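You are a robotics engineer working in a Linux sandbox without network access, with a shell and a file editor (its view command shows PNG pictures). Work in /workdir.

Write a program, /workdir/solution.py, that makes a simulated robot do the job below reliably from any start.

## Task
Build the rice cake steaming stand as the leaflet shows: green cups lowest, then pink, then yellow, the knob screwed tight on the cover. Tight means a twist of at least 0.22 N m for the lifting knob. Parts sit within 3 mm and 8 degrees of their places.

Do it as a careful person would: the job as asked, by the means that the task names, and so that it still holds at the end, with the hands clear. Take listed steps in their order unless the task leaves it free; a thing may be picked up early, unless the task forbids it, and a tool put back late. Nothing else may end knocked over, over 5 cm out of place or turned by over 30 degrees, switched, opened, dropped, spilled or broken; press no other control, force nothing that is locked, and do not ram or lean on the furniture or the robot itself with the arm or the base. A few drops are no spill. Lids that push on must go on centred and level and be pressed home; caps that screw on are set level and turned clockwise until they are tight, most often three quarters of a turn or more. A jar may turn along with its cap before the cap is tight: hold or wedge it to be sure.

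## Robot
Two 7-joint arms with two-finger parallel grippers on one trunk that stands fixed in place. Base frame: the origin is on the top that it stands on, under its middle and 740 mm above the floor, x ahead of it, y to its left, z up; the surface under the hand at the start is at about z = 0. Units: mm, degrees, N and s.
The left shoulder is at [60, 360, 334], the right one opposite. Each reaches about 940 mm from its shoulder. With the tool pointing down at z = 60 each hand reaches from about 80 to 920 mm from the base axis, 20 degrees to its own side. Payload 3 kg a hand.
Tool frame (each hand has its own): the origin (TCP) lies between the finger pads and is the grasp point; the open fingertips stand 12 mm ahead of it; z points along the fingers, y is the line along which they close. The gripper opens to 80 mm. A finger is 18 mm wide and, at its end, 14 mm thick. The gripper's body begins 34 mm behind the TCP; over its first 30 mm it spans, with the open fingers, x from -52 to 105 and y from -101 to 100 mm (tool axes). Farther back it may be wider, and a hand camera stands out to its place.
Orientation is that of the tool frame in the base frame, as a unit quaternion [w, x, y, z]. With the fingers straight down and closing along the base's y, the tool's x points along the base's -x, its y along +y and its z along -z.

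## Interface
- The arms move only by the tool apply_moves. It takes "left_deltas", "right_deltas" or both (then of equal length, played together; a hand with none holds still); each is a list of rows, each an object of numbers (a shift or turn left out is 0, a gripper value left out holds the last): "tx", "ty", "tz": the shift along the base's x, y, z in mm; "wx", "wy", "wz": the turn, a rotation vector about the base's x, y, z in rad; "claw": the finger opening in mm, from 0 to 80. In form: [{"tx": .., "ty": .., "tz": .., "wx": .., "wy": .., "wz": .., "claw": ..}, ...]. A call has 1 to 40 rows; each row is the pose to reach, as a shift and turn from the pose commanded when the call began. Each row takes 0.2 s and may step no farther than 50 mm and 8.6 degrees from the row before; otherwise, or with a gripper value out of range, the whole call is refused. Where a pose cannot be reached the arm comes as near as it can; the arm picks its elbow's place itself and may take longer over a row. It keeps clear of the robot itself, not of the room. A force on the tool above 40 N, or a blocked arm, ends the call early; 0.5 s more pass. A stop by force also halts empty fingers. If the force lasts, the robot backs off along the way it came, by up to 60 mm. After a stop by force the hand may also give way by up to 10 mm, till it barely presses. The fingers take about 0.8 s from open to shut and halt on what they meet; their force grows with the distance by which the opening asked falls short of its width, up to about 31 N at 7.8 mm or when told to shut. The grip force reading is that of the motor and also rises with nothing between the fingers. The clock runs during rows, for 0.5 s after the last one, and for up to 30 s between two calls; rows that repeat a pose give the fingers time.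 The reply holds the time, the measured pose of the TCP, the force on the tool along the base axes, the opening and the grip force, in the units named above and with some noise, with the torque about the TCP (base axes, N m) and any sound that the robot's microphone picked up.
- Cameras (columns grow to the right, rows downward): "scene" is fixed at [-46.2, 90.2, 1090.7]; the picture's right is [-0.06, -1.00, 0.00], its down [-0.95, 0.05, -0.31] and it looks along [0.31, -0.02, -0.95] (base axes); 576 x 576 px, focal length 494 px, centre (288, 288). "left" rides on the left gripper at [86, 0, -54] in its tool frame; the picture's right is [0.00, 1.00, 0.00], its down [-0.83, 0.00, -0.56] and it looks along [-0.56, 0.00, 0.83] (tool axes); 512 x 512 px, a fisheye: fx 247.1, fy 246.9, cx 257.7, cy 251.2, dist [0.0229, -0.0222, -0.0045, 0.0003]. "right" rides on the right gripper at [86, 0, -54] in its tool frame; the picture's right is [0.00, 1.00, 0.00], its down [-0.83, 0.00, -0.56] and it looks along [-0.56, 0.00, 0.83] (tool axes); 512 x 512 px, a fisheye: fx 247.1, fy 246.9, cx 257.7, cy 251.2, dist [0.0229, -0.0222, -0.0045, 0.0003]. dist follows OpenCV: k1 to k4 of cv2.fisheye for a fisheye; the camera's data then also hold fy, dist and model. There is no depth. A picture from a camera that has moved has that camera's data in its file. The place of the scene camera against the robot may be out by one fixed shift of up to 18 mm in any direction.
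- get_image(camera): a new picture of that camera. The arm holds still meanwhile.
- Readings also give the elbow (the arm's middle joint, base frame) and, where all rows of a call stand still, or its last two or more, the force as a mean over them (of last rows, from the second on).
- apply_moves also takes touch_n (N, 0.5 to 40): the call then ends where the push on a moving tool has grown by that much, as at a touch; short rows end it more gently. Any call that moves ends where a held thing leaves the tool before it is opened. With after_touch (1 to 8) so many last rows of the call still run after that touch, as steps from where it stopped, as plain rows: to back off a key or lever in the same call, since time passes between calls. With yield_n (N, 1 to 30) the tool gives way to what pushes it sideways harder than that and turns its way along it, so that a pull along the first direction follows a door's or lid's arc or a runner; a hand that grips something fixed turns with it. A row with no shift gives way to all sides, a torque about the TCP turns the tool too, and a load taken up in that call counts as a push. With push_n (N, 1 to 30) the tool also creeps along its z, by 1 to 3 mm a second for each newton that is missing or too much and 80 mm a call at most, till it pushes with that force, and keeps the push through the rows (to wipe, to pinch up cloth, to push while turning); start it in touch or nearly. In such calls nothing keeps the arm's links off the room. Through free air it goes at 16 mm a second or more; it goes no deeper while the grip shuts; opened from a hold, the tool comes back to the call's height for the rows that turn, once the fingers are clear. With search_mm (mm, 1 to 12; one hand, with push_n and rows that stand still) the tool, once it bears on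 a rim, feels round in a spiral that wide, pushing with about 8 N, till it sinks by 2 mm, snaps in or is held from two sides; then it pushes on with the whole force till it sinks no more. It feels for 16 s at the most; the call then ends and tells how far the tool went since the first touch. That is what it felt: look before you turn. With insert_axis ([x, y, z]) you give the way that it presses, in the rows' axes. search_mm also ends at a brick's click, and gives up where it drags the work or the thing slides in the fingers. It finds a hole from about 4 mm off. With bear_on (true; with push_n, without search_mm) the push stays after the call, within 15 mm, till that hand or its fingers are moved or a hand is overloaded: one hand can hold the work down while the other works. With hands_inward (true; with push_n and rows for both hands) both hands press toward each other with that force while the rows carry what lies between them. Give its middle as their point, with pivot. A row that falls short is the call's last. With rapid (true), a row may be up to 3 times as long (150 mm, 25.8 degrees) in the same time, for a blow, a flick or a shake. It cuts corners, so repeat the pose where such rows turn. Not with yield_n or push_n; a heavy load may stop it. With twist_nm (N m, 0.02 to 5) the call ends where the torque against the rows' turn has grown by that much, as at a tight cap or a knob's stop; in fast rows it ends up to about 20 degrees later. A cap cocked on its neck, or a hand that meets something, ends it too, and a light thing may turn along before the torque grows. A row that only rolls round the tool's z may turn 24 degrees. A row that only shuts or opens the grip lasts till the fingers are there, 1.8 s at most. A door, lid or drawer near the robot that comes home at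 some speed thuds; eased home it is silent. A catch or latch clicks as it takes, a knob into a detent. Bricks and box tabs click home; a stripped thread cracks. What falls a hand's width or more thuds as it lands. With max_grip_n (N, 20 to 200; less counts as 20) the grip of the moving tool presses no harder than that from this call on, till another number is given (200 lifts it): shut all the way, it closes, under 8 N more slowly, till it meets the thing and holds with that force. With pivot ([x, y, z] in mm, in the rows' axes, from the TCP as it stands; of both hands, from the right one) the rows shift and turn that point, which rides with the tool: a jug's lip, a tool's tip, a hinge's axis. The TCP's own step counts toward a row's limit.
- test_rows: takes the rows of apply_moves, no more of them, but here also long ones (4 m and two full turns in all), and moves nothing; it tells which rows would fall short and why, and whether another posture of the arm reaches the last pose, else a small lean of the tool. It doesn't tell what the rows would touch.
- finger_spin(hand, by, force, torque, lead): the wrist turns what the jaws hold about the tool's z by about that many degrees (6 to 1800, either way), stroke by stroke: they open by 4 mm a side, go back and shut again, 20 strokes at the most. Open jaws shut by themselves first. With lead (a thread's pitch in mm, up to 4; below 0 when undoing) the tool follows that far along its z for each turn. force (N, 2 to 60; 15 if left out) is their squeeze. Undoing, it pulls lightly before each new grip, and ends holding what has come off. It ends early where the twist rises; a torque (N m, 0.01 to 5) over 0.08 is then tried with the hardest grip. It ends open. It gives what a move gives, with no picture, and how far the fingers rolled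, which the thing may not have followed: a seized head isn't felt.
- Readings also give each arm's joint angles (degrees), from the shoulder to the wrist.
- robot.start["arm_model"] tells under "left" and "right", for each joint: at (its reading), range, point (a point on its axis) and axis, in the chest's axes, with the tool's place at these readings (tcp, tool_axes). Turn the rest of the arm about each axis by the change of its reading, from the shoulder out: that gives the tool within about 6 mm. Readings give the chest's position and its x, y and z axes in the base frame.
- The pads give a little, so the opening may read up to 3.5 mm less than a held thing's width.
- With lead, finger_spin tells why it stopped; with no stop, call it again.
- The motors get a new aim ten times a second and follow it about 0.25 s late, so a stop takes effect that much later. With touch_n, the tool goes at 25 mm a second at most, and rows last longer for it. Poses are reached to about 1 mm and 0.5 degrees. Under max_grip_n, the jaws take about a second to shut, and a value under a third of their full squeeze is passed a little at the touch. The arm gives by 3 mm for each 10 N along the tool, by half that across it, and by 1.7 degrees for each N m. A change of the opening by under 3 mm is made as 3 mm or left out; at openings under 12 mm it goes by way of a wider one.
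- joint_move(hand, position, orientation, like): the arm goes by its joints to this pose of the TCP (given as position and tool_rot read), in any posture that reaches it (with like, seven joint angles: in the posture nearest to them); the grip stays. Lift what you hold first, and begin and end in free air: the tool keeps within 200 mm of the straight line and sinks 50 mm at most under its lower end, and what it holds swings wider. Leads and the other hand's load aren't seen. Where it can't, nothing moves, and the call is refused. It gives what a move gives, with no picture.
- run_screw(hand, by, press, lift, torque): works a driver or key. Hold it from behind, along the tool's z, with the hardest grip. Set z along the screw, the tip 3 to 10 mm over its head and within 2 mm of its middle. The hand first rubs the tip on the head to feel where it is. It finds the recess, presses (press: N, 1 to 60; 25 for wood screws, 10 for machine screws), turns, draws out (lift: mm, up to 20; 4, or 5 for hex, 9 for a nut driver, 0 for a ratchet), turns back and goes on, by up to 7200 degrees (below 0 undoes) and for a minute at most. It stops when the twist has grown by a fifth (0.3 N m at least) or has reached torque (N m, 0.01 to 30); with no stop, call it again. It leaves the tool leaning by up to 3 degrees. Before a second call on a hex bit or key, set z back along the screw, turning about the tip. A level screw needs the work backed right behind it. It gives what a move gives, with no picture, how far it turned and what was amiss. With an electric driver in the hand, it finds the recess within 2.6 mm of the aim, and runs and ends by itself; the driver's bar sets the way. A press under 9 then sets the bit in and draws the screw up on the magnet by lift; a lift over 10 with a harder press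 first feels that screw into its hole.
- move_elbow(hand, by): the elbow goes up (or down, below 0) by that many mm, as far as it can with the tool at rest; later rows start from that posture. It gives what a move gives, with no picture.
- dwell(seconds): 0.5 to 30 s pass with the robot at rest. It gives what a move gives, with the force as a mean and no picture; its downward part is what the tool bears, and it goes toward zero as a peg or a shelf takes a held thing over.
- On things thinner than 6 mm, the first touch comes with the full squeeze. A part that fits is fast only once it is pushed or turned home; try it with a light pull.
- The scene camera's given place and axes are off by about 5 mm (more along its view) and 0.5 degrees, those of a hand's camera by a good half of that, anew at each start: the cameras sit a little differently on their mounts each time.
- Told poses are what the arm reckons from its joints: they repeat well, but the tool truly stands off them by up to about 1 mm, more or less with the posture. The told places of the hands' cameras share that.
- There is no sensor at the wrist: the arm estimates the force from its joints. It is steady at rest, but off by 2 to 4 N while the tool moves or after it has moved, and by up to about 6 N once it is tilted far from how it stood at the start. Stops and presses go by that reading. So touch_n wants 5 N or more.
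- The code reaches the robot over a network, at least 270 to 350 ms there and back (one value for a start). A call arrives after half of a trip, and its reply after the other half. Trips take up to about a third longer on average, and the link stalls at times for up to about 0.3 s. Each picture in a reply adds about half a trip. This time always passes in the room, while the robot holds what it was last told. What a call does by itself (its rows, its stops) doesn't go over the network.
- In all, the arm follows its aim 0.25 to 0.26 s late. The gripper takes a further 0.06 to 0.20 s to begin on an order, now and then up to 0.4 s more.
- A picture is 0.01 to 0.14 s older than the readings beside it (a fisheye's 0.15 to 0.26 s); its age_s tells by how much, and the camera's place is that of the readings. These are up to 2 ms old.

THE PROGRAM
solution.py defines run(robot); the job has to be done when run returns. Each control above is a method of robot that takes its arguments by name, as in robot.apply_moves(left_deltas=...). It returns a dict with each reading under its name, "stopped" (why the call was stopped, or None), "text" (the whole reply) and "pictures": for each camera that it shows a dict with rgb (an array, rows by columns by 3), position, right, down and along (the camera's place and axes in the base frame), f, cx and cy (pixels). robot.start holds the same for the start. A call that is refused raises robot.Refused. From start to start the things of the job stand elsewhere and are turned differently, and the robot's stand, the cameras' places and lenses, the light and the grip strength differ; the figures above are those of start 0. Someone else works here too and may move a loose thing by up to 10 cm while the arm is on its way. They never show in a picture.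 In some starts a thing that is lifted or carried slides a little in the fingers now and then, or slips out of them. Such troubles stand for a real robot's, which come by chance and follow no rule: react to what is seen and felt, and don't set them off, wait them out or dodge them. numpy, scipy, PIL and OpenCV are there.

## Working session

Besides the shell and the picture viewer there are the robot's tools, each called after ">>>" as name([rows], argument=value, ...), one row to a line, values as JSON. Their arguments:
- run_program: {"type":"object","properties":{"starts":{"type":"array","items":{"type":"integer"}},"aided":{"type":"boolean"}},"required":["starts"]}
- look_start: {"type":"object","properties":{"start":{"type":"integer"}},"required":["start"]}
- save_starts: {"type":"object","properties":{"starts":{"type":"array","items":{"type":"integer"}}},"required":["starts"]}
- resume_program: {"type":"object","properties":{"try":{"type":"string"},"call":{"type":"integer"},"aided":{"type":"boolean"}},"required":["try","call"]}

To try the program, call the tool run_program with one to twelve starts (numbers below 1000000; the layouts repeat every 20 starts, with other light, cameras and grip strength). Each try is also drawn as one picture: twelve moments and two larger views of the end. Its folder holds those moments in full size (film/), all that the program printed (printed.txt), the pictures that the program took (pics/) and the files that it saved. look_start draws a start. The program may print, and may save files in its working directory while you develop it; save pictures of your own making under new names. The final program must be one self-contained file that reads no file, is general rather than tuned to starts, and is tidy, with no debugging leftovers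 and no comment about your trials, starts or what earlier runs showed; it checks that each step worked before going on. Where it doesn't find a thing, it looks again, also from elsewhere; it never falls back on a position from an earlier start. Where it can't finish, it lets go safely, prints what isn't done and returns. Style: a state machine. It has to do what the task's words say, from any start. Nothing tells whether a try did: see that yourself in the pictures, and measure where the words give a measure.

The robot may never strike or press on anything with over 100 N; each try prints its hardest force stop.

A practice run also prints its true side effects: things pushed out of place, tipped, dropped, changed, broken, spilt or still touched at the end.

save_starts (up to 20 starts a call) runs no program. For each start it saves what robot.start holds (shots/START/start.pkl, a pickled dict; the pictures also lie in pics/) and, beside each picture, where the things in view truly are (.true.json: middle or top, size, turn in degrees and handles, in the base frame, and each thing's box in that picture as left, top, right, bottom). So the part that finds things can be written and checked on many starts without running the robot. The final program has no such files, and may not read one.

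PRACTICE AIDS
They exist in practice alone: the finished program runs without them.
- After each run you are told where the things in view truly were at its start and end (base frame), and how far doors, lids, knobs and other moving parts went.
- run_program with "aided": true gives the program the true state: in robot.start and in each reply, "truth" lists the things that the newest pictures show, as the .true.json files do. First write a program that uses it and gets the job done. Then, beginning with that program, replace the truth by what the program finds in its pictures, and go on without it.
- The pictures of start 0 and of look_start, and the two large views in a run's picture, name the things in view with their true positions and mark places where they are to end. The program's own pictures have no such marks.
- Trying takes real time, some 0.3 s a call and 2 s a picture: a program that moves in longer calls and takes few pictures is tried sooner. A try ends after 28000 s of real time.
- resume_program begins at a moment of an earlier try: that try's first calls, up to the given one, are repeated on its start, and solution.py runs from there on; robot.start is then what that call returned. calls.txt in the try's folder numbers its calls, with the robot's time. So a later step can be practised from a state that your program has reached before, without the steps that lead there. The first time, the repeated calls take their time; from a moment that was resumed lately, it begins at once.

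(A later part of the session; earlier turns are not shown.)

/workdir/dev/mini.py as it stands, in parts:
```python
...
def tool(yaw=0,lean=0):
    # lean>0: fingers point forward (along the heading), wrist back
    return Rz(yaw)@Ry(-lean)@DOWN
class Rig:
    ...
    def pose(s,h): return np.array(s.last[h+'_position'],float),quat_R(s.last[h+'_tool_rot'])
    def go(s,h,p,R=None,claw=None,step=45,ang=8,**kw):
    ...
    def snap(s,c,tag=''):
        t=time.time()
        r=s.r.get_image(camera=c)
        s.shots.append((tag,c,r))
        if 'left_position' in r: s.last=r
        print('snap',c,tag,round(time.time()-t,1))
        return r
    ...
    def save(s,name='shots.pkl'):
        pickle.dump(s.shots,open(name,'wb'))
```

```bash
cd /workdir/runs/003_start0 && ls . pics film && head -c 9000 printed.txt | cut -c1-600; cat calls.txt | cut -c1-200
```

```text
.:
calls.txt
film
film.png
pics
printed.txt
shots.pkl
solution.py

film:
00_0s.png
01_0s.png
02_0s.png
03_6s.png
04_13s.png
05_18s.png
06_18s.png
07_24s.png
08_30s.png
09_36s.png
10_36s.png
11_42s.png

pics:
000_left.json
000_left.png
000_right.json
000_right.png
000_scene.json
000_scene.png
001_scene.json
001_scene.png
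003_right.json
003_right.png
005_right.json
005_right.png
008_right.json
008_right.png
010_right.json
010_right.png
012_left.json
012_left.png
015_left.json
015_left.png
017_left.json
017_left.png
019_left.json
019_left.png
022_left.json
022_left.png
026_left.json
026_left.png
028_left.json
028_left.png
031_left.json
031_left.png
033_left.json
033_left.png
035_left.json
035_left.png
038_right.json
038_right.png
040_right.json
040_right.png
042_right.json
042_right.png
/workdir/runs/003_start0 ['.link', 'solution.py', 'printed.txt', 'pics']
['Refused', 'start']
[{'name': 'steaming tier', 'centre': [237.0, 472.0, 36.0], 'size': [146.0, 146.0, 44.0], 'yaw': 118.0, 'tilt': 0, 'foot_top_z': [14.0, 58.0]}, {'name': 'green cake cup', 'centre': [378.0, -92.0, 29.0], 'size': [44.0, 42.0, 30.0], 'yaw': -105.0, 'tilt': 0, 'foot_top_z': [14.0, 44.0]}, {'name': 'green cake cup', 'centre': [300.0, -92.0, 29.0], 'size': [44.0, 42.0, 30.0], 'yaw': -91.0, 'tilt': 0, 'foot_top_z': [14.0, 44.0]}, {'name': 'green cake cup', 'centre': [373.0, -264.0, 29.0], 'size': [44.0, 42.0, 30.0], 'yaw': -146.0, 'tilt': 0, 'foot_top_z': [14.0, 44.0]}, {'name': 'green cake cup', 'cen
snap scene  0.7
taken
dict_keys(['stopped', 'text', 'taken', 'truth', 'pictures'])
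go right [ 513.2 -120.   251.2] err [-0.4  0.4  0.4] 0.17 None [5.7, -5.0, 23.3, 141.2, -10.7, 30.8, 37.9] [] F [-0.2, -0.3, 0.6] t 2.1 2.7
snap right [590, -120, 130] 230 0 15 1.0
go right [ 513.2 -200.   251.2] err [-0.4 -0.3  0.1] 0.31 None [3.8, -10.7, 16.6, 148.1, -4.4, 27.8, 24.1] [] F [0.0, 0.6, -0.4] t 3.9 0.9
snap right [590, -200, 130] 230 0 15 0.9
go right [ 513.2 -290.   251.2] err [ 1.4  0.7 -0.2] 0.39 None [1.2, -13.8, 8.2, 151.8, -1.4, 27.4, 10.5] [] F [-0.6, -0.2, 0.0] t 6.5 1.2
snap right [590, -290, 130] 230 0 15 1.0
clock: 6.5
left_position: [547.3, 169.3, 324.9]
left_tool_rot: [-0.001, 0.001, 1.0, 0.0]
left_wrist_force: [2.2, 0.6, -0.9]
left_wrist_torque: [-0.04, 0.14, 0.11]
left_finger_gap: 80.1
left_finger_force: 0.1
left_joint angles: [16.9, -3.6, 4.4, 123.9, 0.3, 59.8, 21.1]
left_elbow: [117.2, 335.9, 655.0]
right_position: [514.6, -289.3, 251.0]
right_tool_rot: [0.128, -0.001, 0.992, -0.002]
right_wrist_force: [-0.6, -0.2, 0.0]
right_wrist_torque: [0.05, 0.22, -0.13]
right_finger_gap: 80.1
right_finger_force: 0.1
right_joint angles: [1.2, -13.8, 8.2, 151.8, -1.4, 27.4, 10.5]
right_elbow: [64.0, -347.9, 660.0]
right joints allow a turn about the tool's z of: [150.0, -260.0]
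chest position: [-0.0, 0.1, 333.8]
chest axes: [[1.0, -0.0001, 0.0], [0.0001, 1.0, 0.0], [0.0, 0.0, 1.0]]
go right [ 430 -300  300] err [-0.5 -0.2  0. ] 0.47 None [3.6, -29.0, 5.4, 152.6, 3.4, 56.0, 6.3] [] F [0.7, 0.0, 0.2] t 8.7 1.0
snap right  0.8
go left [400 168 340] err [-0.6 -0.2 -0.7] 0.11 None [20.6, -28.5, 8.2, 145.9, 4.3, 62.4, 25.9] [] F [3.2, -1.2, 1.5] t 10.9 1.3
snap left  0.8
go left [300 113 300] err [-0.2 -0.4  0.8] 0.32 None [28.2, -36.4, 17.4, 156.5, 11.6, 59.2, 36.4] [] F [3.6, -1.3, 1.5] t 12.9 1.1
snap left  0.9
go left [300 113 240] err [ 0.7  0.8 -0.4] 0.43 None [28.2, -29.9, 18.8, 161.8, 13.1, 47.6, 35.6] [] F [1.1, -0.5, 0.8] t 14.8 0.9
snap left  0.9
go left [300 113 240] err [ 0.  -0.2  0.2] 0.19 None [38.9, -28.9, 7.6, 162.0, 5.1, 46.8, -17.9] [] F [1.7, -1.8, -0.3] t 17.8 1.4
snap left  0.8
go left [300 113 240] err [ 0.1 -0.2  0. ] 0.36 None [49.4, -28.8, -3.9, 162.1, -2.7, 46.5, -72.4] [] F [1.3, -1.2, -0.1] t 20.8 1.5
snap left  0.9
go left [300 113 240] err [-0.2  0.2  0.3] 0.43 None [38.3, -28.9, 8.2, 162.0, 5.4, 47.0, -17.9] [] F [0.3, -0.8, 0.6] t 23.8 1.7
go left [295 268 240] err [-0.5 -0.1 -0.2] 0.26 None [-13.4, -64.0, 41.8, 173.9, 40.0, 68.4, -9.1] [] F [1.0, -2.2, 0.4] t 26.4 1.6
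snap left  0.8
go left [295 268 120] err [ 0.2 -0.5 60.4] 0.26 None [-34.3, -92.8, 75.8, 173.8, 76.2, 94.2, -28.5] [] F [1.6, -0.1, 0.6] t 28.4 1.0
snap left  0.8
go left [552 220 120] err [-256.8   47.6   60.4] 0.26 None [-34.3, -92.7, 75.7, 173.8, 76.2, 94.2, -28.5] [] F [1.6, -0.1, 0.6] t 30.1 0.8
snap left  0.9
go left [480 100 100] err [-184.8  167.6   80.4] 69.77 None [-34.3, -92.7, 75.7, 173.8, 76.2, 94.2, -28.5] [] F [1.6, 0.0, 0.6] t 31.7 0.7
snap left  0.8
go left [480 300 300] err [-184.8  -32.4 -119.6] 0.26 None [-34.3, -92.7, 75.7, 173.8, 76.2, 94.2, -28.5] [] F [1.6, 0.0, 0.6] t 33.3 0.7
snap left  0.8
go right [ 373 -264  100] err [-0.2 -1.   0.3] 0.38 None [6.2, -4.6, 11.8, 169.0, 4.3, 15.8, 13.8] [] F [-0.8, -0.2, 0.5] t 36.5 1.5
snap right  0.9
go right [ 373 -264   65] err [-0.3 -0.4  0.1] 0.23 None [4.4, 4.7, 10.4, 167.8, -7.9, 7.7, 22.7] [] F [1.2, -0.5, -0.1] t 38.1 0.7
snap right  1.0
go right [ 373 -264  200] err [ 0.9  1.1 -0.5] 0.16 None [5.7, -26.5, 13.6, 167.1, 9.4, 39.2, 10.5] [] F [0.0, -0.4, 0.1] t 40.9 1.3
snap right  0.8
1 0.2 s get_image
2 2.1 s apply_moves
3 2.4 s get_image
4 3.9 s apply_moves
5 4.3 s get_image
6 6.5 s apply_moves
7 6.9 s get_image
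8 8.7 s apply_moves
9 9.1 s get_image
10 10.9 s apply_moves
11 11.3 s get_image
12 12.9 s apply_moves
13 13.3 s get_image
14 14.8 s apply_moves
15 15.1 s get_image
16 17.8 s apply_moves
17 18.1 s get_image
18 20.8 s apply_moves
19 21.2 s get_image
20 23.8 s apply_moves
21 26.4 s apply_moves
22 26.8 s get_image
23 28.4 s apply_moves
24 28.8 s get_image
25 30.1 s apply_moves
26 30.4 s get_image
27 31.7 s apply_moves
28 32.0 s get_image
29 33.3 s apply_moves
30 33.6 s get_image
31 36.5 s apply_moves
32 36.8 s get_image
33 38.1 s apply_moves
34 38.4 s get_image
35 40.9 s apply_moves
36 41.2 s get_image
```

View /workdir/runs/003_start0/film.png

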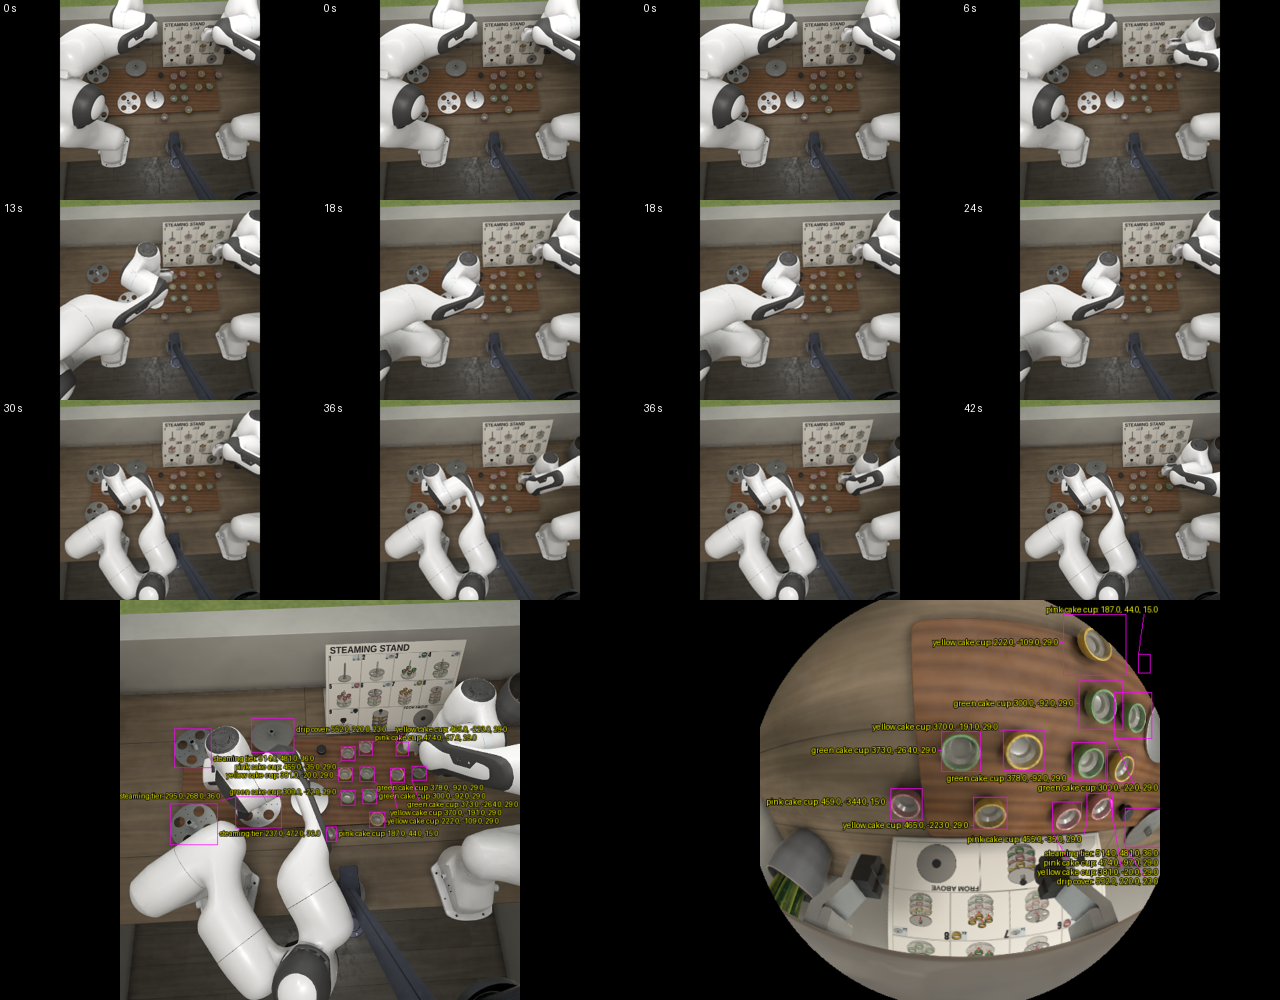

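```bash
cd /workdir/runs/003_start0 && python3 -c "
from PIL import Image
W=Image.new('RGB',(1800,900))
for i,n in enumerate(['003','008']):
    W.paste(Image.open(f'pics/{n}_right.png').rotate(180).crop((56,80,456,480)).resize((900,900),Image.LANCZOS),(i*900,0))
W.save('/tmp/a.png')
W=Image.new('RGB',(1536,1024))
for i,n in enumerate(['015_left','017_left','019_left','022_left','038_right','040_right']):
    W.paste(Image.open(f'pics/{n}.png'),((i%3)*512,(i//3)*512))
W.save('/tmp/b.png')
"
```

```text
(no output)
```

View /tmp/a.png

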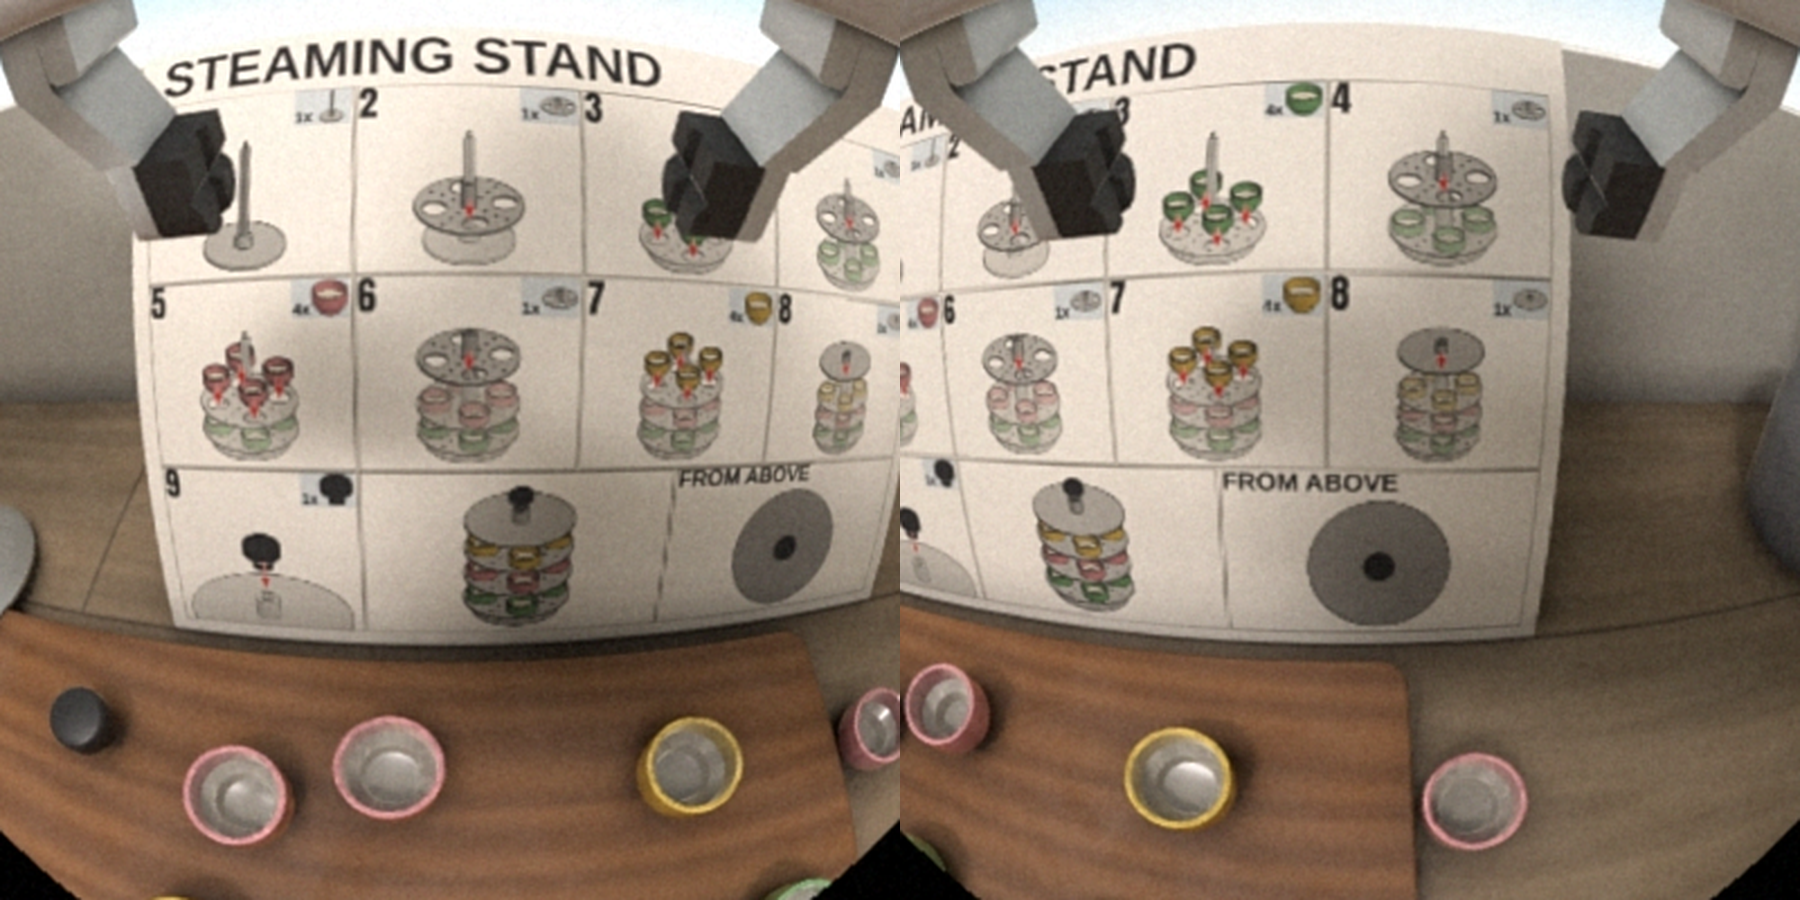

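View /tmp/b.png

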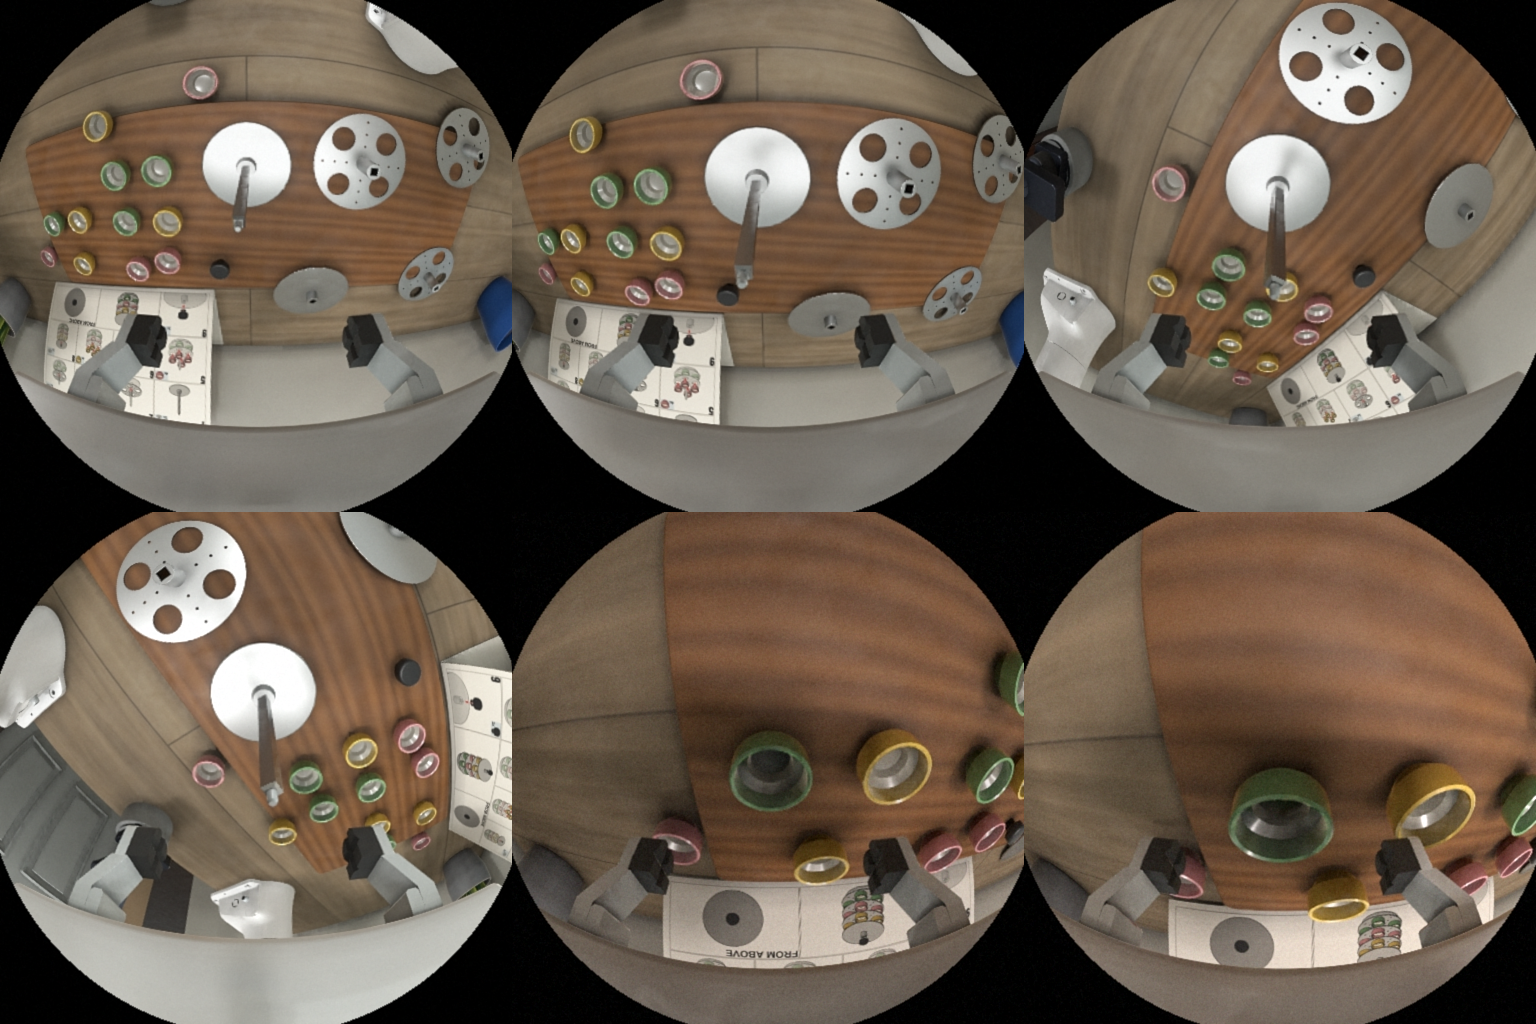

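```bash
cd /workdir && cat > dev/kin.py <<'EOF'
import numpy as np
from scipy.spatial.transform import Rotation as Rot
def rot(axis,a):
    x,y,z=axis; K=np.array([[0,-z,y],[z,0,-x],[-y,x,0]])
    return np.eye(3)+np.sin(a)*K+(1-np.cos(a))*K@K
class Arm:
    def __init__(s,m,chest):
        s.q0=np.radians(m['at']); s.lim=np.radians(m['range'])
        s.P=np.array(m['point'])+chest; s.A=np.array(m['axis']); s.A/=np.linalg.norm(s.A,axis=1)[:,None]
        s.tcp=np.array(m['tcp'])+chest
        u,_,v=np.linalg.svd(np.array(m['tool_axes']).T); s.R0=u@v
    def fk(s,q):
        R=np.eye(3); t=np.zeros(3); P=[];A=[]
        for i in range(7):
            P.append(R@s.P[i]+t); A.append(R@s.A[i])
            r=rot(s.A[i],q[i]-s.q0[i])
            t=t+R@(s.P[i]-r@s.P[i]); R=R@r
        return R@s.tcp+t,R@s.R0,np.array(P),np.array(A)
EOF
python3 - <<'EOF'
import sys,pickle,numpy as np
sys.path.insert(0,'/workdir/dev')
from kin import *
np.set_printoptions(precision=2,suppress=True,linewidth=150)
for n in (0,7):
  s=pickle.load(open(f'/workdir/shots/{n}/start.pkl','rb'))
  for h in ('left','right'):
    a=Arm(s['arm_model'][h],np.array([0,0,334.]))
    p,R,P,A=a.fk(np.zeros(7))
    print(h,p);print(R);print(np.c_[P,A])
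s=pickle.load(open(f'/workdir/shots/0/start.pkl','rb'))
a=Arm(s['arm_model']['left'],np.array([0,0,334.]))
print(a.fk(np.radians([-34.3, -92.8, 75.8, 173.8, 76.2, 94.2, -28.5]))[:3])
EOF
```

```text
left [ -28.08  359.99 1241.05]
[[ 1.  0. -0.]
 [-0.  1. -0.]
 [ 0.  0.  1.]]
[[  60.    360.    334.      0.      0.     -1.  ]
 [  60.    360.    334.      0.      1.      0.  ]
 [  59.99  359.99  650.03    0.     -0.     -1.  ]
 [ 142.51  359.98  650.04   -0.      1.      0.  ]
 [  59.99  360.01 1033.98    0.     -0.     -1.  ]
 [  59.99  360.01 1033.98    0.      1.      0.  ]
 [ -28.03  359.95 1141.05    0.      0.     -1.  ]]
right [ -28.19 -359.98 1240.99]
[[ 1.  0. -0.]
 [-0.  1. -0.]
 [ 0.  0.  1.]]
[[  60.   -360.    334.      0.      0.      1.  ]
 [  60.   -360.    334.     -0.      1.      0.  ]
 [  60.04 -359.96  649.99   -0.      0.      1.  ]
 [ 142.47 -359.95  650.03    0.      1.      0.  ]
 [  59.91 -359.97 1033.98   -0.     -0.      1.  ]
 [  59.91 -359.97 1033.98    0.      1.      0.  ]
 [ -28.17 -359.96 1140.99   -0.     -0.      1.  ]]
left [ -27.9   359.99 1240.99]
[[ 1. -0.  0.]
 [ 0.  1. -0.]
 [-0.  0.  1.]]
[[  60.    360.    334.      0.      0.     -1.  ]
 [  60.    360.    334.     -0.      1.      0.  ]
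 [  59.99  359.97  650.06    0.      0.     -1.  ]
 [ 142.53  359.99  649.99   -0.      1.      0.  ]
 [  60.07  360.   1033.98   -0.     -0.     -1.  ]
 [  60.07  360.   1033.98   -0.      1.      0.  ]
 [ -27.93  359.94 1140.99   -0.      0.     -1.  ]]
right [ -28.19 -360.02 1240.94]
[[ 1. -0. -0.]
 [ 0.  1.  0.]
 [ 0. -0.  1.]]
[[  60.   -360.    334.      0.      0.      1.  ]
 [  60.   -360.    334.      0.      1.      0.  ]
 [  59.98 -359.97  650.     -0.      0.      1.  ]
 [ 142.45 -359.98  649.98    0.      1.      0.  ]
 [  59.84 -360.   1033.95   -0.     -0.      1.  ]
 [  59.84 -360.   1033.95    0.      1.     -0.  ]
 [ -28.2  -360.05 1140.94   -0.      0.      1.  ]]
(array([295.33, 267.28, 180.41]), array([[-1.,  0.,  0.],
       [ 0.,  1.,  0.],
       [-0.,  0., -1.]]), array([[  60.  ,  360.  ,  334.  ],
       [  60.  ,  360.  ,  334.  ],
       [-200.77,  182.13,  318.55],
       [-156.51,  115.48,  338.77],
       [ 217.33,  225.54,  387.31],
       [ 217.33,  225.54,  387.31],
       [ 295.1 ,  267.2 ,  280.41]]))
```

```bash
cd /workdir && cat > dev/ik.py <<'EOF'
import numpy as np
LIM=np.array([[-164,164],[-99,99],[-164,164],[6,174],[-164,164],[-33,179],[-209,119.]])
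SH={'left':np.array([60,360,334.]),'right':np.array([60,-360,334.])}
MIR={'left':np.array([-1,1,-1,1,-1,1,-1.]),'right':np.ones(7)}
def rz(a):
    a=np.asarray(a,float);c,s=np.cos(a),np.sin(a);o=np.zeros_like(a)
    return np.stack([c,-s,o,s,c,o,o,o,o+1],-1).reshape(a.shape+(3,3))
def ry(a):
    a=np.asarray(a,float);c,s=np.cos(a),np.sin(a);o=np.zeros_like(a)
    return np.stack([c,o,s,o,o+1,o,-s,o,c],-1).reshape(a.shape+(3,3))
def fk(h,q):
    q=np.radians(np.asarray(q,float)*MIR[h])
    R=rz(q[...,0])@ry(q[...,1]); a=SH[h]+R@[0,0,316.]
    R=R@rz(q[...,2]); e=a+R@[82.5,0,0]
    R=R@ry(q[...,3]); w=e+R@[-82.5,0,384.]
    R=R@rz(q[...,4])@ry(q[...,5]); f=w+R@[-88,0,107.]
    R=R@rz(q[...,6])
    return f+R@[0,0,100.],R,e,w
def ik(h,p,R,q7=np.arange(-208,119,2.)):
    m=MIR[h]; a7=np.radians(q7*m[6])
    R6=R@rz(-a7); W=p-R[:,2]*100-R6@[-88,0,107.]
    v6=np.einsum('nji,nj->ni',R6,SH[h]-W); d2=(v6**2).sum(1)
    l1,l2=np.hypot(82.5,316),np.hypot(82.5,384)
    with np.errstate(invalid='ignore'):
        q4=np.arccos((d2-l1*l1-l2*l2)/(2*l1*l2))+np.arctan2(82.5,316)+np.arctan2(82.5,384)
        v4=ry(-q4)@[-82.5,0,-316.]+[82.5,0,-384.]
        ph=np.arctan2(-v6[:,0],v6[:,2]); dl=np.arccos(v4[:,2]/np.hypot(v6[:,0],v6[:,2]))
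    out=[]
    for q6 in (ph+dl,ph-dl):
        u=np.einsum('nij,nj->ni',ry(q6),v6)
        q5=np.arctan2(v4[:,1],v4[:,0])-np.arctan2(u[:,1],u[:,0])
        R3=R6@ry(-q6)@rz(-q5)@ry(-q4)
        for s in (1,-1):
            q2=s*np.arccos(np.clip(R3[:,2,2],-1,1))
            q1=np.arctan2(s*R3[:,1,2],s*R3[:,0,2]); q3=np.arctan2(s*R3[:,2,1],-s*R3[:,2,0])
            q=np.degrees(np.stack([q1,q2,q3,q4,q5,q6,a7],1))*m
            q[:,:6]=(q[:,:6]+180)%360-180
            out.append(q)
    q=np.concatenate(out)
    return q[np.all((q>=LIM[:,0])&(q<=LIM[:,1]),1)]
EOF
python3 - <<'EOF'
import sys,pickle,numpy as np
sys.path.insert(0,'/workdir/dev')
from ik import *
from mini import *
np.set_printoptions(precision=1,suppress=True,linewidth=150)
print(fk('left',[-34.3, -92.8, 75.8, 173.8, 76.2, 94.2, -28.5]))
Q=ik('left',np.array([547.4,169,325]),tool(0,0)); print(len(Q),np.abs(fk('left',Q)[0]-[547.4,169,325]).max())
for p in ([295,268,55],[237,472,55],[204,608,55],[295,387,55],[210,289,55],[205,158,55],[233,343,55],[210,239,55],[251,456,55]):
    for yaw in (0,):
        Q=ik('left',np.array(p,float),tool(yaw,0))
        r=np.hypot(p[0]-60,p[1]-360)
        if len(Q)==0: print(p,r,'none'); continue
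        mg=np.minimum(Q-LIM[:,0],LIM[:,1]-Q).min(1); i=np.argmax(mg); _,_,e,w=fk('left',Q[i])
        print(p,round(r),len(Q),Q[i],round(mg[i],1),e,w)
EOF
```

```text
(array([295.3, 267.4, 180.4]), array([[-1.,  0.,  0.],
       [ 0.,  1.,  0.],
       [-0.,  0., -1.]]), array([-156.5,  115.5,  338.8]), array([217.4, 225.6, 387.2]))
98 1.3642420526593924e-12
[295, 268, 55] 252 134 [   0.9   16.9   30.3  153.   145.2  -14.9 -116. ] 18.1 [219.3 315.9 615.7] [333.6 188.9 262. ]
[237, 472, 55] 209 133 [ -46.9   12.2   25.3  160.1  149.6  -10.3 -172. ] 13.9 [181.2 437.7 627.2] [324.1 459.8 262. ]
[204, 608, 55] 287 195 [ -40.2   20.5  -27.5  145.9 -149.   -18.3   84. ] 14.7 [172.1 504.7 604.5] [194.8 695.5 262. ]
[295, 387, 55] 237 133 [ -26.3   15.2   30.5  156.   144.6  -13.2 -142. ] 18.0 [214.1 389.5 620.4] [364.3 332.8 262. ]
[210, 289, 55] 166 69 [  19.     8.1   17.6  166.7  156.4   -6.1 -120. ] 7.3 [167.4 296.6 635.8] [254.  212.8 262. ]
[205, 158, 55] 249 161 [ 33.7  16.5  30.8 153.8 144.6 -14.5 -82. ] 18.5 [167.8 237.4 616.8] [192.8  70.9 262. ]
[233, 343, 55] 174 57 [  -2.4    8.7   19.4  165.6  154.7   -6.8 -138. ] 8.4 [186.  337.8 634.5] [298.4 284.1 262. ]
[210, 239, 55] 193 103 [  50.6   10.5  -22.9  162.7 -151.7   -8.6 -180. ] 11.3 [168.8 278.1 630.8] [298. 239. 262.]
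[251, 456, 55] 214 119 [ -41.9   12.6   26.   159.4  149.   -10.7 -166. ] 14.6 [189.4 427.6 626.1] [336.4 434.7 262. ]
```

```bash
cd /workdir && cat >> dev/mini.py <<'EOF'
def R_quat(R):
    x,y,z,w=Rot.from_matrix(R).as_quat(); return [float(w),float(x),float(y),float(z)]
def best_q(h,p,R,q0):
    Q=ik(h,np.array(p,float),R)
    if len(Q)==0: return None
    mg=np.minimum(Q-LIM[:,0],LIM[:,1]-Q).min(1); _,_,e,w=fk(h,Q)
    c=np.abs(Q-q0).sum(1)*0.15+3*np.maximum(0,20-mg)-0.3*e[:,2]
    return Q[np.argmin(c)]
def jgo(s,h,p,R,q=None):
    if q is None: q=best_q(h,p,R,np.array(s.last[h+'_joint angles']))
    if q is None: print('no ik',h,p); return None
    t=time.time()
    try: s.last=s.r.joint_move(hand=h,position=[float(v) for v in p],orientation=R_quat(R),like=[float(v) for v in q])
    except s.r.Refused as e:
        print('refused',h,np.round(p),np.round(q),e); return None
    p1,R1=s.pose(h)
    print('jgo',h,np.round(p,1),'err',np.round(p1-p,1),round(np.degrees(Rot.from_matrix(R1@R.T).magnitude()),2),s.last['stopped'],np.round(q,1),s.last[h+'_joint angles'],'F',s.last[h+'_wrist_force'],'t',s.last['clock'],round(time.time()-t,1))
    return s.last
Rig.jgo=jgo
def jview(s,h,target,dist,yaw,lean):
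    R=tool(yaw,lean)
    along=R@np.array([-.56,0,.83]); cam=np.array(target,float)-dist*along
    p=cam-R@np.array([86,0,-54.])
    if s.jgo(h,p,R): return s.snap(h,f'{target} {dist} {yaw} {lean}')
Rig.jview=jview
EOF
cat dev/ik.py dev/mini.py > solution.py && cat >> solution.py <<'EOF'

def run(robot):
    np.set_printoptions(suppress=True,linewidth=200)
    g=Rig(robot)
    g.jgo('right',[400,-120,300],tool(0,0)); print(g.last['text'])
    g.jgo('left',[400,130,300],tool(-90,30)); g.snap('left','gripper side')
    g.jgo('left',[400,100,280],tool(-90,40)); g.snap('left','gripper side')
    g.jgo('left',[400,130,300],tool(-90,30))
    g.jgo('right',[400,-120,300],tool(-90,0)); g.snap('left','gripper back')
    g.go('right',[400,-120,300],claw=20); g.go('right',[400,-120,300],claw=20); g.snap('left','gripper back'); g.snap('right','claw 20')
    g.go('right',[400,-120,300],claw=0); g.go('right',[400,-120,300],claw=0); g.snap('right','claw 0')
    g.go('right',[400,-120,300],claw=80)
    g.jgo('right',[450,-300,300],tool(0,0))
    # rod tip
    g.jgo('left',[350,150,300],tool(-90,0))
    for yaw in (-45,-90,-135,-170):
        g.jview('left',[295,113,190],130,yaw,10)
    g.jview('left',[295,113,190],200,-135,10)
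    g.jgo('left',[400,200,300],tool(-90,0))
    # cover and tier
    g.jview('left',[552,220,30],150,0,0)
    g.jview('left',[552,220,30],150,-60,15)
    g.jview('left',[514,481,40],150,0,0)
    g.jview('left',[514,481,40],150,-60,15)
    g.jview('left',[514,481,40],150,-120,15)
    g.jgo('left',[450,300,200],tool(-60,0))
    g.jview('left',[478,50,25],140,-90,15)
    g.jview('left',[478,50,25],140,-45,15)
    g.jgo('left',[450,300,200],tool(-60,0))
    g.jgo('left',[237,472,150],tool(0,0)); g.snap('left','near')
    g.go('left',[237,472,90]); g.snap('left','near')
    print(g.last['text'])
    g.go('left',[237,472,200]); g.snap('left','near')
    print(g.last['text'])
    g.jgo('left',[450,300,250],tool(0,0))
    g.jview('right',[459,-344,15],130,0,10)
    g.jview('right',[459,-344,15],130,90,25)
    g.jview('right',[459,-344,15],150,90,32)
    g.save()
EOF
```

```text
(no output)
```

>>> run_program(starts=[0], aided=true)

```text
start 0: the program ran to its end; ended at 97 s after 58 calls; force stops 0; side effects: none; picture: runs/004_start0/film.png
truly, at the start (base frame, mm): steaming tier middle [237.0, 472.0, 36.0], turned 118.0 degrees; green cake cup middle [378.0, -92.0, 29.0], turned -105.0 degrees; green cake cup middle [300.0, -92.0, 29.0], turned -91.0 degrees; green cake cup middle [373.0, -264.0, 29.0], turned -146.0 degrees; green cake cup middle [300.0, -22.0, 29.0], turned -12.0 degrees; steaming tier middle [514.0, 481.0, 36.0], turned 32.0 degrees; pink cake cup middle [455.0, -35.0, 29.0], turned -90.0 degrees; pink cake cup middle [187.0, 44.0, 15.0], turned -175.0 degrees; pink cake cup middle [474.0, -97.0, 29.0], turned 84.0 degrees; pink cake cup middle [459.0, -344.0, 15.0], turned 64.0 degrees; steaming tier middle [295.0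, 268.0, 36.0], turned -90.0 degrees; yellow cake cup middle [222.0, -109.0, 29.0], turned 70.0 degrees; yellow cake cup middle [465.0, -223.0, 29.0], turned -60.0 degrees; yellow cake cup middle [381.0, -20.0, 29.0], turned 43.0 degrees; yellow cake cup middle [370.0, -191.0, 29.0], turned -90.0 degrees; drip cover middle [552.0, 220.0, 23.0], turned -30.0 degrees
truly, at the end (base frame, mm): steaming tier middle [237.0, 472.0, 36.0], turned 118.0 degrees; green cake cup middle [378.0, -92.0, 29.0], turned -105.0 degrees; green cake cup middle [300.0, -92.0, 29.0], turned -91.0 degrees; green cake cup middle [373.0, -264.0, 29.0], turned -146.0 degrees; green cake cup middle [300.0, -22.0, 29.0], turned -12.0 degrees; steaming tier middle [514.0, 481.0, 36.0], turned 32.0 degrees; pink cake cup middle [455.0, -35.0, 29.0], turned -90.0 degrees; pink cake cup middle [187.0, 44.0, 15.0], turned -175.0 degrees; pink cake cup middle [474.0, -97.0, 29.0], turned 84.0 degrees; pink cake cup middle [459.0, -344.0, 15.0], turned 64.0 degrees; steaming tier middle [295.0, 268.0, 36.0], turned -90.0 degrees; yellow cake cup middle [222.0, -109.0, 29.0], turned 70.0 degrees; yellow cake cup middle [465.0, -223.0, 29.0], turned -60.0 degrees; yellow cake cup middle [381.0, -20.0, 29.0], turned 43.0 degrees; yellow cake cup middle [370.0, -191.0, 29.0], turned -90.0 degrees; drip cover middle [552.0, 220.0, 23.0], turned -30.0 degrees
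: [87.3, -9.8, -109.0, 161.4, 148.3, -17.7, -171.5]
left_elbow: [134.0, 444.0, 641.0]
right_position: [449.9, -299.9, 299.8]
right_tool_rot: [0.002, 0.001, 1.0, 0.001]
right_wrist_force: [0.2, 0.7, 0.3]
right_wrist_torque: [0.11, 0.09, -0.17]
right_finger_gap: 80.1
right_finger_force: 0.1
right_joint angles: [-21.2, -28.2, 28.9, 148.7, 15.8, 57.2, -3.8]
right_elbow: [-4.9, -291.9, 646.9]
left joints allow a turn about the tool's z of: [80.0, -310.0]
chest position: [-0.0, 0.1, 333.8]
chest axes: [[1.0, 0.0, 0.0], [0.0, 1.0, 0.0], [0.0, 0.0, 1.0]]
go left [237 472 200] err [  0.4   0.1 -30.4] 0.26 None [13.2, -13.9, -38.8, 159.1, 163.8, -32.8, -191.2] [] F [0.9, -2.5, -2.3] t 78.8 1.2
snap left near 0.7
clock: 78.8
left_position: [237.4, 472.1, 169.6]
left_tool_rot: [0.0, 0.001, 1.0, 0.0]
left_wrist_force: [0.9, -2.5, -2.3]
left_wrist_torque: [0.41, -0.23, 0.01]
left_finger_gap: 80.1
left_finger_force: 0.0
left_joint angles: [13.2, -13.9, -38.8, 159.1, 163.8, -32.8, -191.2]
left_elbow: [58.1, 413.0, 655.8]
left hand out of reach, approached as far as the arm can: row 3 (row 3: joint 5, 6 at its end (1 is at the shoulder); short by 31.0 mm and 0.0 degrees)
right_position: [449.9, -299.7, 299.8]
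right_tool_rot: [0.001, 0.001, 1.0, 0.001]
right_wrist_force: [0.2, 0.1, 0.2]
right_wrist_torque: [0.1, 0.02, -0.1]
right_finger_gap: 80.1
right_finger_force: 0.0
right_joint angles: [-21.2, -28.2, 28.9, 148.7, 15.8, 57.3, -3.7]
right_elbow: [-4.9, -291.9, 646.9]
left joints allow a turn about the tool's z of: [20.0, -270.0]
chest position: [-0.0, 0.1, 333.8]
chest axes: [[1.0, 0.0001, 0.0], [-0.0001, 1.0, 0.0], [0.0, 0.0, 1.0]]
jgo left [450 300 250] err [0.  0.2 0. ] 0.23 None [ 12.2 -20.   -3.5 153.   -1.7  46.9  10. ] [10.0, -20.0, -1.4, 153.1, -0.4, 46.8, 9.0] F [1.6, -2.0, 0.5] t 85.2 3.3
jgo right [ 462.6 -344.    70.4] err [0.3 0.  0.1] 0.23 None [-39.1  15.5  28.7 154.  -64.5   5.9  52. ] [-39.9, 15.6, 29.6, 153.8, -65.1, 6.4, 52.6] F [-0.6, 0.2, 0.0] t 88.2 1.7
snap right [459, -344, 15] 130 0 10 0.8
jgo right [ 459.  -354.8   69.4] err [ 0.2  0.  -0.1] 0.25 None [ -42.    14.9   37.   151.1   40.6   25.  -134. ] [-41.9, 15.0, 36.9, 151.1, 40.2, 24.9, -133.5] F [-0.5, 0.7, 0.2] t 94.1 3.7
snap right [459, -344, 15] 130 90 25 0.9
jgo right [ 459.  -379.7   75.8] err [ 0.  -0.   0.2] 0.2 None [ -45.6   15.1   33.9  148.5   43.8   34.2 -142. ] [-45.2, 15.0, 33.5, 148.5, 43.7, 34.3, -142.0] F [-1.7, 1.9, -0.9] t 96.0 0.9
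snap right [459, -344, 15] 150 90 32 0.8
```

```bash
cd /workdir/runs/004_start0 && grep -E "^(jgo|go|refused|no ik)" printed.txt | cut -c1-220; cat > /workdir/dev/mont.py <<'EOF'
import sys,pickle
from PIL import Image, ImageDraw
def mont(ims,out,cols=3,size=512,tags=None):
    rows=(len(ims)+cols-1)//cols
    W=Image.new('RGB',(cols*size,rows*size))
    for i,im in enumerate(ims):
        if not isinstance(im,Image.Image): im=Image.fromarray(im)
        im=im.resize((size,size),Image.LANCZOS)
        if tags: ImageDraw.Draw(im).text((3,3),str(tags[i]),fill=(255,255,0))
        W.paste(im,((i%cols)*size,(i//cols)*size))
    W.save(out)
if __name__=='__main__':
    S=pickle.load(open(sys.argv[1],'rb')); idx=[int(a) for a in sys.argv[3:]]
    mont([S[i][2]['pictures'][S[i][1]]['rgb'] for i in idx],sys.argv[2],tags=[f'{i} {S[i][0]}' for i in idx])
EOF
python3 /workdir/dev/mont.py shots.pkl /tmp/a.png 0 1 2 3 4 5;python3 /workdir/dev/mont.py shots.pkl /tmp/b.png 6 7 8 9 10 11 12 13 14; python3 /workdir/dev/mont.py shots.pkl /tmp/c.png 15 16 17 18 19 20 21 22 23
```

```text
jgo right [ 400 -120  300] err [-0.3 -0.2 -0.5] 0.16 None [ 19.7 -21.3  15.1 145.4   6.6  55.4  30. ] [19.5, -21.4, 15.3, 145.5, 6.6, 55.4, 30.1] F [0.0, -0.3, 0.2] t 1.3 0.8
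jgo left [400 130 300] err [0.  0.  0.2] 0.25 None [ 16.5 -27.3   9.8 154.8  44.7  47.4 -94. ] [18.1, -27.2, 8.3, 154.9, 44.3, 46.8, -93.5] F [3.2, -0.3, 1.7] t 5.1 2.0
jgo left [400 100 280] err [-0.1  0.2  0.2] 0.15 None [  14.1  -22.6   14.6  154.9   63.9   45.6 -108. ] [13.7, -22.7, 14.9, 154.9, 64.1, 45.8, -108.2] F [2.2, 0.6, 4.2] t 7.2 1.0
jgo left [400 130 300] err [0.  0.3 0.4] 0.32 None [ 10.4 -27.8  15.5 154.4  47.6  49.4 -96. ] [9.2, -28.0, 16.6, 154.3, 48.1, 49.9, -96.6] F [0.2, -2.6, 0.2] t 9.2 0.9
jgo right [ 400 -120  300] err [ 0.  -0.1  0. ] 0.23 None [-22.6 -35.5  54.1 143.7  31.9  62.9 100. ] [-21.3, -34.6, 53.1, 143.9, 30.9, 62.3, 100.9] F [-0.4, -1.1, -0.6] t 11.9 1.5
go right [ 400 -120  300] err [ 0.  -0.1 -0.1] 0.16 None [-21.3, -34.6, 53.1, 143.9, 30.9, 62.3, 100.8] [] F [-0.2, -0.6, -0.8] t 14.2 1.1
go right [ 400 -120  300] err [ 0.  -0.1 -0.1] 0.0 None [-21.3, -34.6, 53.1, 143.9, 30.9, 62.3, 100.8] [] F [-0.2, -0.6, -0.8] t 15.2 0.6
go right [ 400 -120  300] err [ 0.  -0.1 -0.1] 0.0 None [-21.3, -34.6, 53.1, 143.9, 30.9, 62.3, 100.8] [] F [-0.3, -0.6, -0.8] t 17.8 0.9
go right [ 400 -120  300] err [ 0.  -0.1 -0.1] 0.0 None [-21.3, -34.6, 53.1, 143.9, 30.9, 62.3, 100.8] [] F [-0.2, -0.6, -0.8] t 18.9 0.7
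go right [ 400 -120  300] err [0.  0.8 0.5] 0.0 None [-21.3, -34.6, 53.1, 143.8, 30.8, 62.4, 100.9] [] F [-0.3, -0.5, -0.4] t 21.3 1.1
jgo right [ 450 -300  300] err [ 0.   0.2 -0.1] 0.28 None [-21.6 -28.2  29.3 148.6  15.9  57.5  -4. ] [-21.2, -28.2, 29.0, 148.7, 15.8, 57.3, -3.8] F [0.3, 0.2, -0.1] t 24.8 1.8
jgo left [350 150 300] err [-0.1 -0.1 -0.4] 0.16 None [  9.3 -35.3  25.9 154.3  17.   59.4 -68. ] [8.5, -35.4, 26.7, 154.2, 17.4, 59.5, -68.3] F [3.0, -1.7, 0.6] t 26.6 1.2
jgo left [297.6 110.4 245.4] err [ 0.2 -0.   0.2] 0.17 None [ 24.3 -37.5  26.7 167.6  25.   39.1 -16. ] [25.0, -37.2, 25.9, 167.6, 24.0, 39.1, -15.3] F [1.9, -0.9, 1.4] t 28.9 1.3
jgo left [295.  109.4 245.4] err [ 0.1  0.4 -0.5] 0.36 None [ 25.3 -35.1  21.8 165.5  28.7  44.  -66. ] [25.0, -35.1, 22.2, 165.5, 28.8, 44.2, -66.3] F [2.0, -0.3, 0.6] t 31.7 1.4
jgo left [292.4 110.4 245.4] err [-0.   0.1 -0.2] 0.1 None [  24.8  -31.1   19.5  161.2   25.6   51.9 -110. ] [26.5, -30.8, 17.7, 161.4, 24.6, 51.5, -109.3] F [2.4, -0.4, 0.8] t 34.4 1.2
jgo left [291.4 112.4 245.4] err [ 0.5  0.2 -0.1] 0.1 None [  26.6  -27.9   17.4  158.    19.1   56.6 -140. ] [28.3, -27.7, 15.7, 158.1, 18.1, 56.3, -139.3] F [1.6, -1.8, -0.4] t 36.7 1.1
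jgo left [326.9 144.9 295.8] err [ 0.2  0.1 -0.5] 0.28 None [  23.6  -34.1   10.6  156.1   18.    61.  -112. ] [23.5, -34.2, 10.6, 156.3, 18.1, 60.8, -111.9] F [0.9, -0.9, -1.2] t 39.0 1.1
jgo left [400 200 300] err [ 0.1  0.1 -0.3] 0.11 None [ 13.7 -28.9  11.2 152.    6.4  56.6 -70. ] [14.6, -28.8, 10.3, 152.0, 6.1, 56.5, -69.7] F [1.2, -1.0, 0.4] t 41.6 1.2
jgo left [554.  220.  100.5] err [ 0.1  0.4 -0.5] 0.34 None [ 15.4  17.7   0.4 134.7  -0.2  27.5  16. ] [15.0, 17.8, 0.7, 134.7, 0.1, 27.6, 15.5] F [-0.4, -1.4, 1.7] t 44.7 1.7
jgo left [543.8 234.1  98.6] err [-0.3  0.4  0.4] 0.32 None [ 12.5  15.7   4.  141.4  38.   15.1 -80. ] [9.7, 15.6, 6.5, 141.6, 36.5, 14.9, -78.8] F [2.9, -1.1, -0.5] t 48.5 1.9
jgo left [516.  481.  110.5] err [-0.4  0.1  0.5] 0.23 None [  7.6  12.2 -21.1 142.8  10.   26.1 -22. ] [8.6, 12.2, -22.0, 142.8, 10.6, 26.3, -22.6] F [2.3, -2.9, 1.7] t 51.5 1.4
jgo left [505.8 495.1 108.6] err [-0.   0.1 -0.5] 0.29 None [   2.3   11.9  -19.4  143.1   41.6   28.5 -114. ] [-2.1, 11.6, -15.0, 143.3, 40.2, 27.7, -112.8] F [1.6, -2.1, 0.5] t 55.2 1.8
jgo left [522.2 495.1 108.6] err [-0.5  0.4 -0. ] 0.17 None [  -5.1   16.8  -13.3  132.3   19.8   44.5 -154. ] [-6.7, 16.7, -11.8, 132.3, 19.2, 44.4, -153.7] F [1.6, -0.5, -1.0] t 57.8 1.4
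jgo left [450 300 200] err [-0.4 -0.4 -0.5] 0.4 None [ -7.1 -14.   16.7 155.7   6.5  37.9 -56. ] [-5.4, -14.0, 15.0, 156.0, 6.2, 37.5, -55.9] F [1.6, -1.0, 0.5] t 61.7 1.9
jgo left [478.   58.8  87. ] err [ 0.1 -0.2  0.3] 0.33 None [  1.1  22.5  31.5 139.3   6.1  13.8 -66. ] [1.9, 22.3, 30.8, 139.2, 6.6, 14.0, -66.4] F [2.4, 1.8, 2.2] t 63.8 1.2
jgo left [471.8  56.2  87. ] err [-0.2 -0.5 -0. ] 0.14 None [ 31.2  18.9   5.8 143.6   7.5   2.7 -16. ] [32.3, 19.0, 5.2, 143.6, 9.8, 2.7, -17.7] F [1.3, -0.1, 2.1] t 66.6 1.6
jgo left [450 300 200] err [0.1 0.5 0. ] 0.15 None [  6.2 -13.5   2.7 155.8   1.   37.7 -52. ] [6.8, -13.5, 2.0, 155.8, 0.9, 37.6, -51.8] F [1.9, -4.0, -0.9] t 69.3 1.6
jgo left [237 472 150] err [ 0.   0.  -0.3] 0.16 None [  27.1  -12.5  -51.6  160.   159.7  -29.4 -186. ] [31.4, -14.1, -54.6, 160.5, 156.2, -29.8, -181.5] F [1.7, -0.6, 1.6] t 74.0 2.7
go left [237 472  90] err [-0.1  0.4 -0.2] 0.16 None [87.3, -9.8, -109.0, 161.4, 148.3, -17.7, -171.5] [] F [0.8, -1.0, 1.8] t 76.2 1.2
go left [237 472 200] err [  0.4   0.1 -30.4] 0.26 None [13.2, -13.9, -38.8, 159.1, 163.8, -32.8, -191.2] [] F [0.9, -2.5, -2.3] t 78.8 1.2
jgo left [450 300 250] err [0.  0.2 0. ] 0.23 None [ 12.2 -20.   -3.5 153.   -1.7  46.9  10. ] [10.0, -20.0, -1.4, 153.1, -0.4, 46.8, 9.0] F [1.6, -2.0, 0.5] t 85.2 3.3
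jgo right [ 462.6 -344.    70.4] err [0.3 0.  0.1] 0.23 None [-39.1  15.5  28.7 154.  -64.5   5.9  52. ] [-39.9, 15.6, 29.6, 153.8, -65.1, 6.4, 52.6] F [-0.6, 0.2, 0.0] t 88.2 1.7
jgo right [ 459.  -354.8   69.4] err [ 0.2  0.  -0.1] 0.25 None [ -42.    14.9   37.   151.1   40.6   25.  -134. ] [-41.9, 15.0, 36.9, 151.1, 40.2, 24.9, -133.5] F [-0.5, 0.7, 0.2] t 94.1 3.7
jgo right [ 459.  -379.7   75.8] err [ 0.  -0.   0.2] 0.2 None [ -45.6   15.1   33.9  148.5   43.8   34.2 -142. ] [-45.2, 15.0, 33.5, 148.5, 43.7, 34.3, -142.0] F [-1.7, 1.9, -0.9] t 96.0 0.9
```

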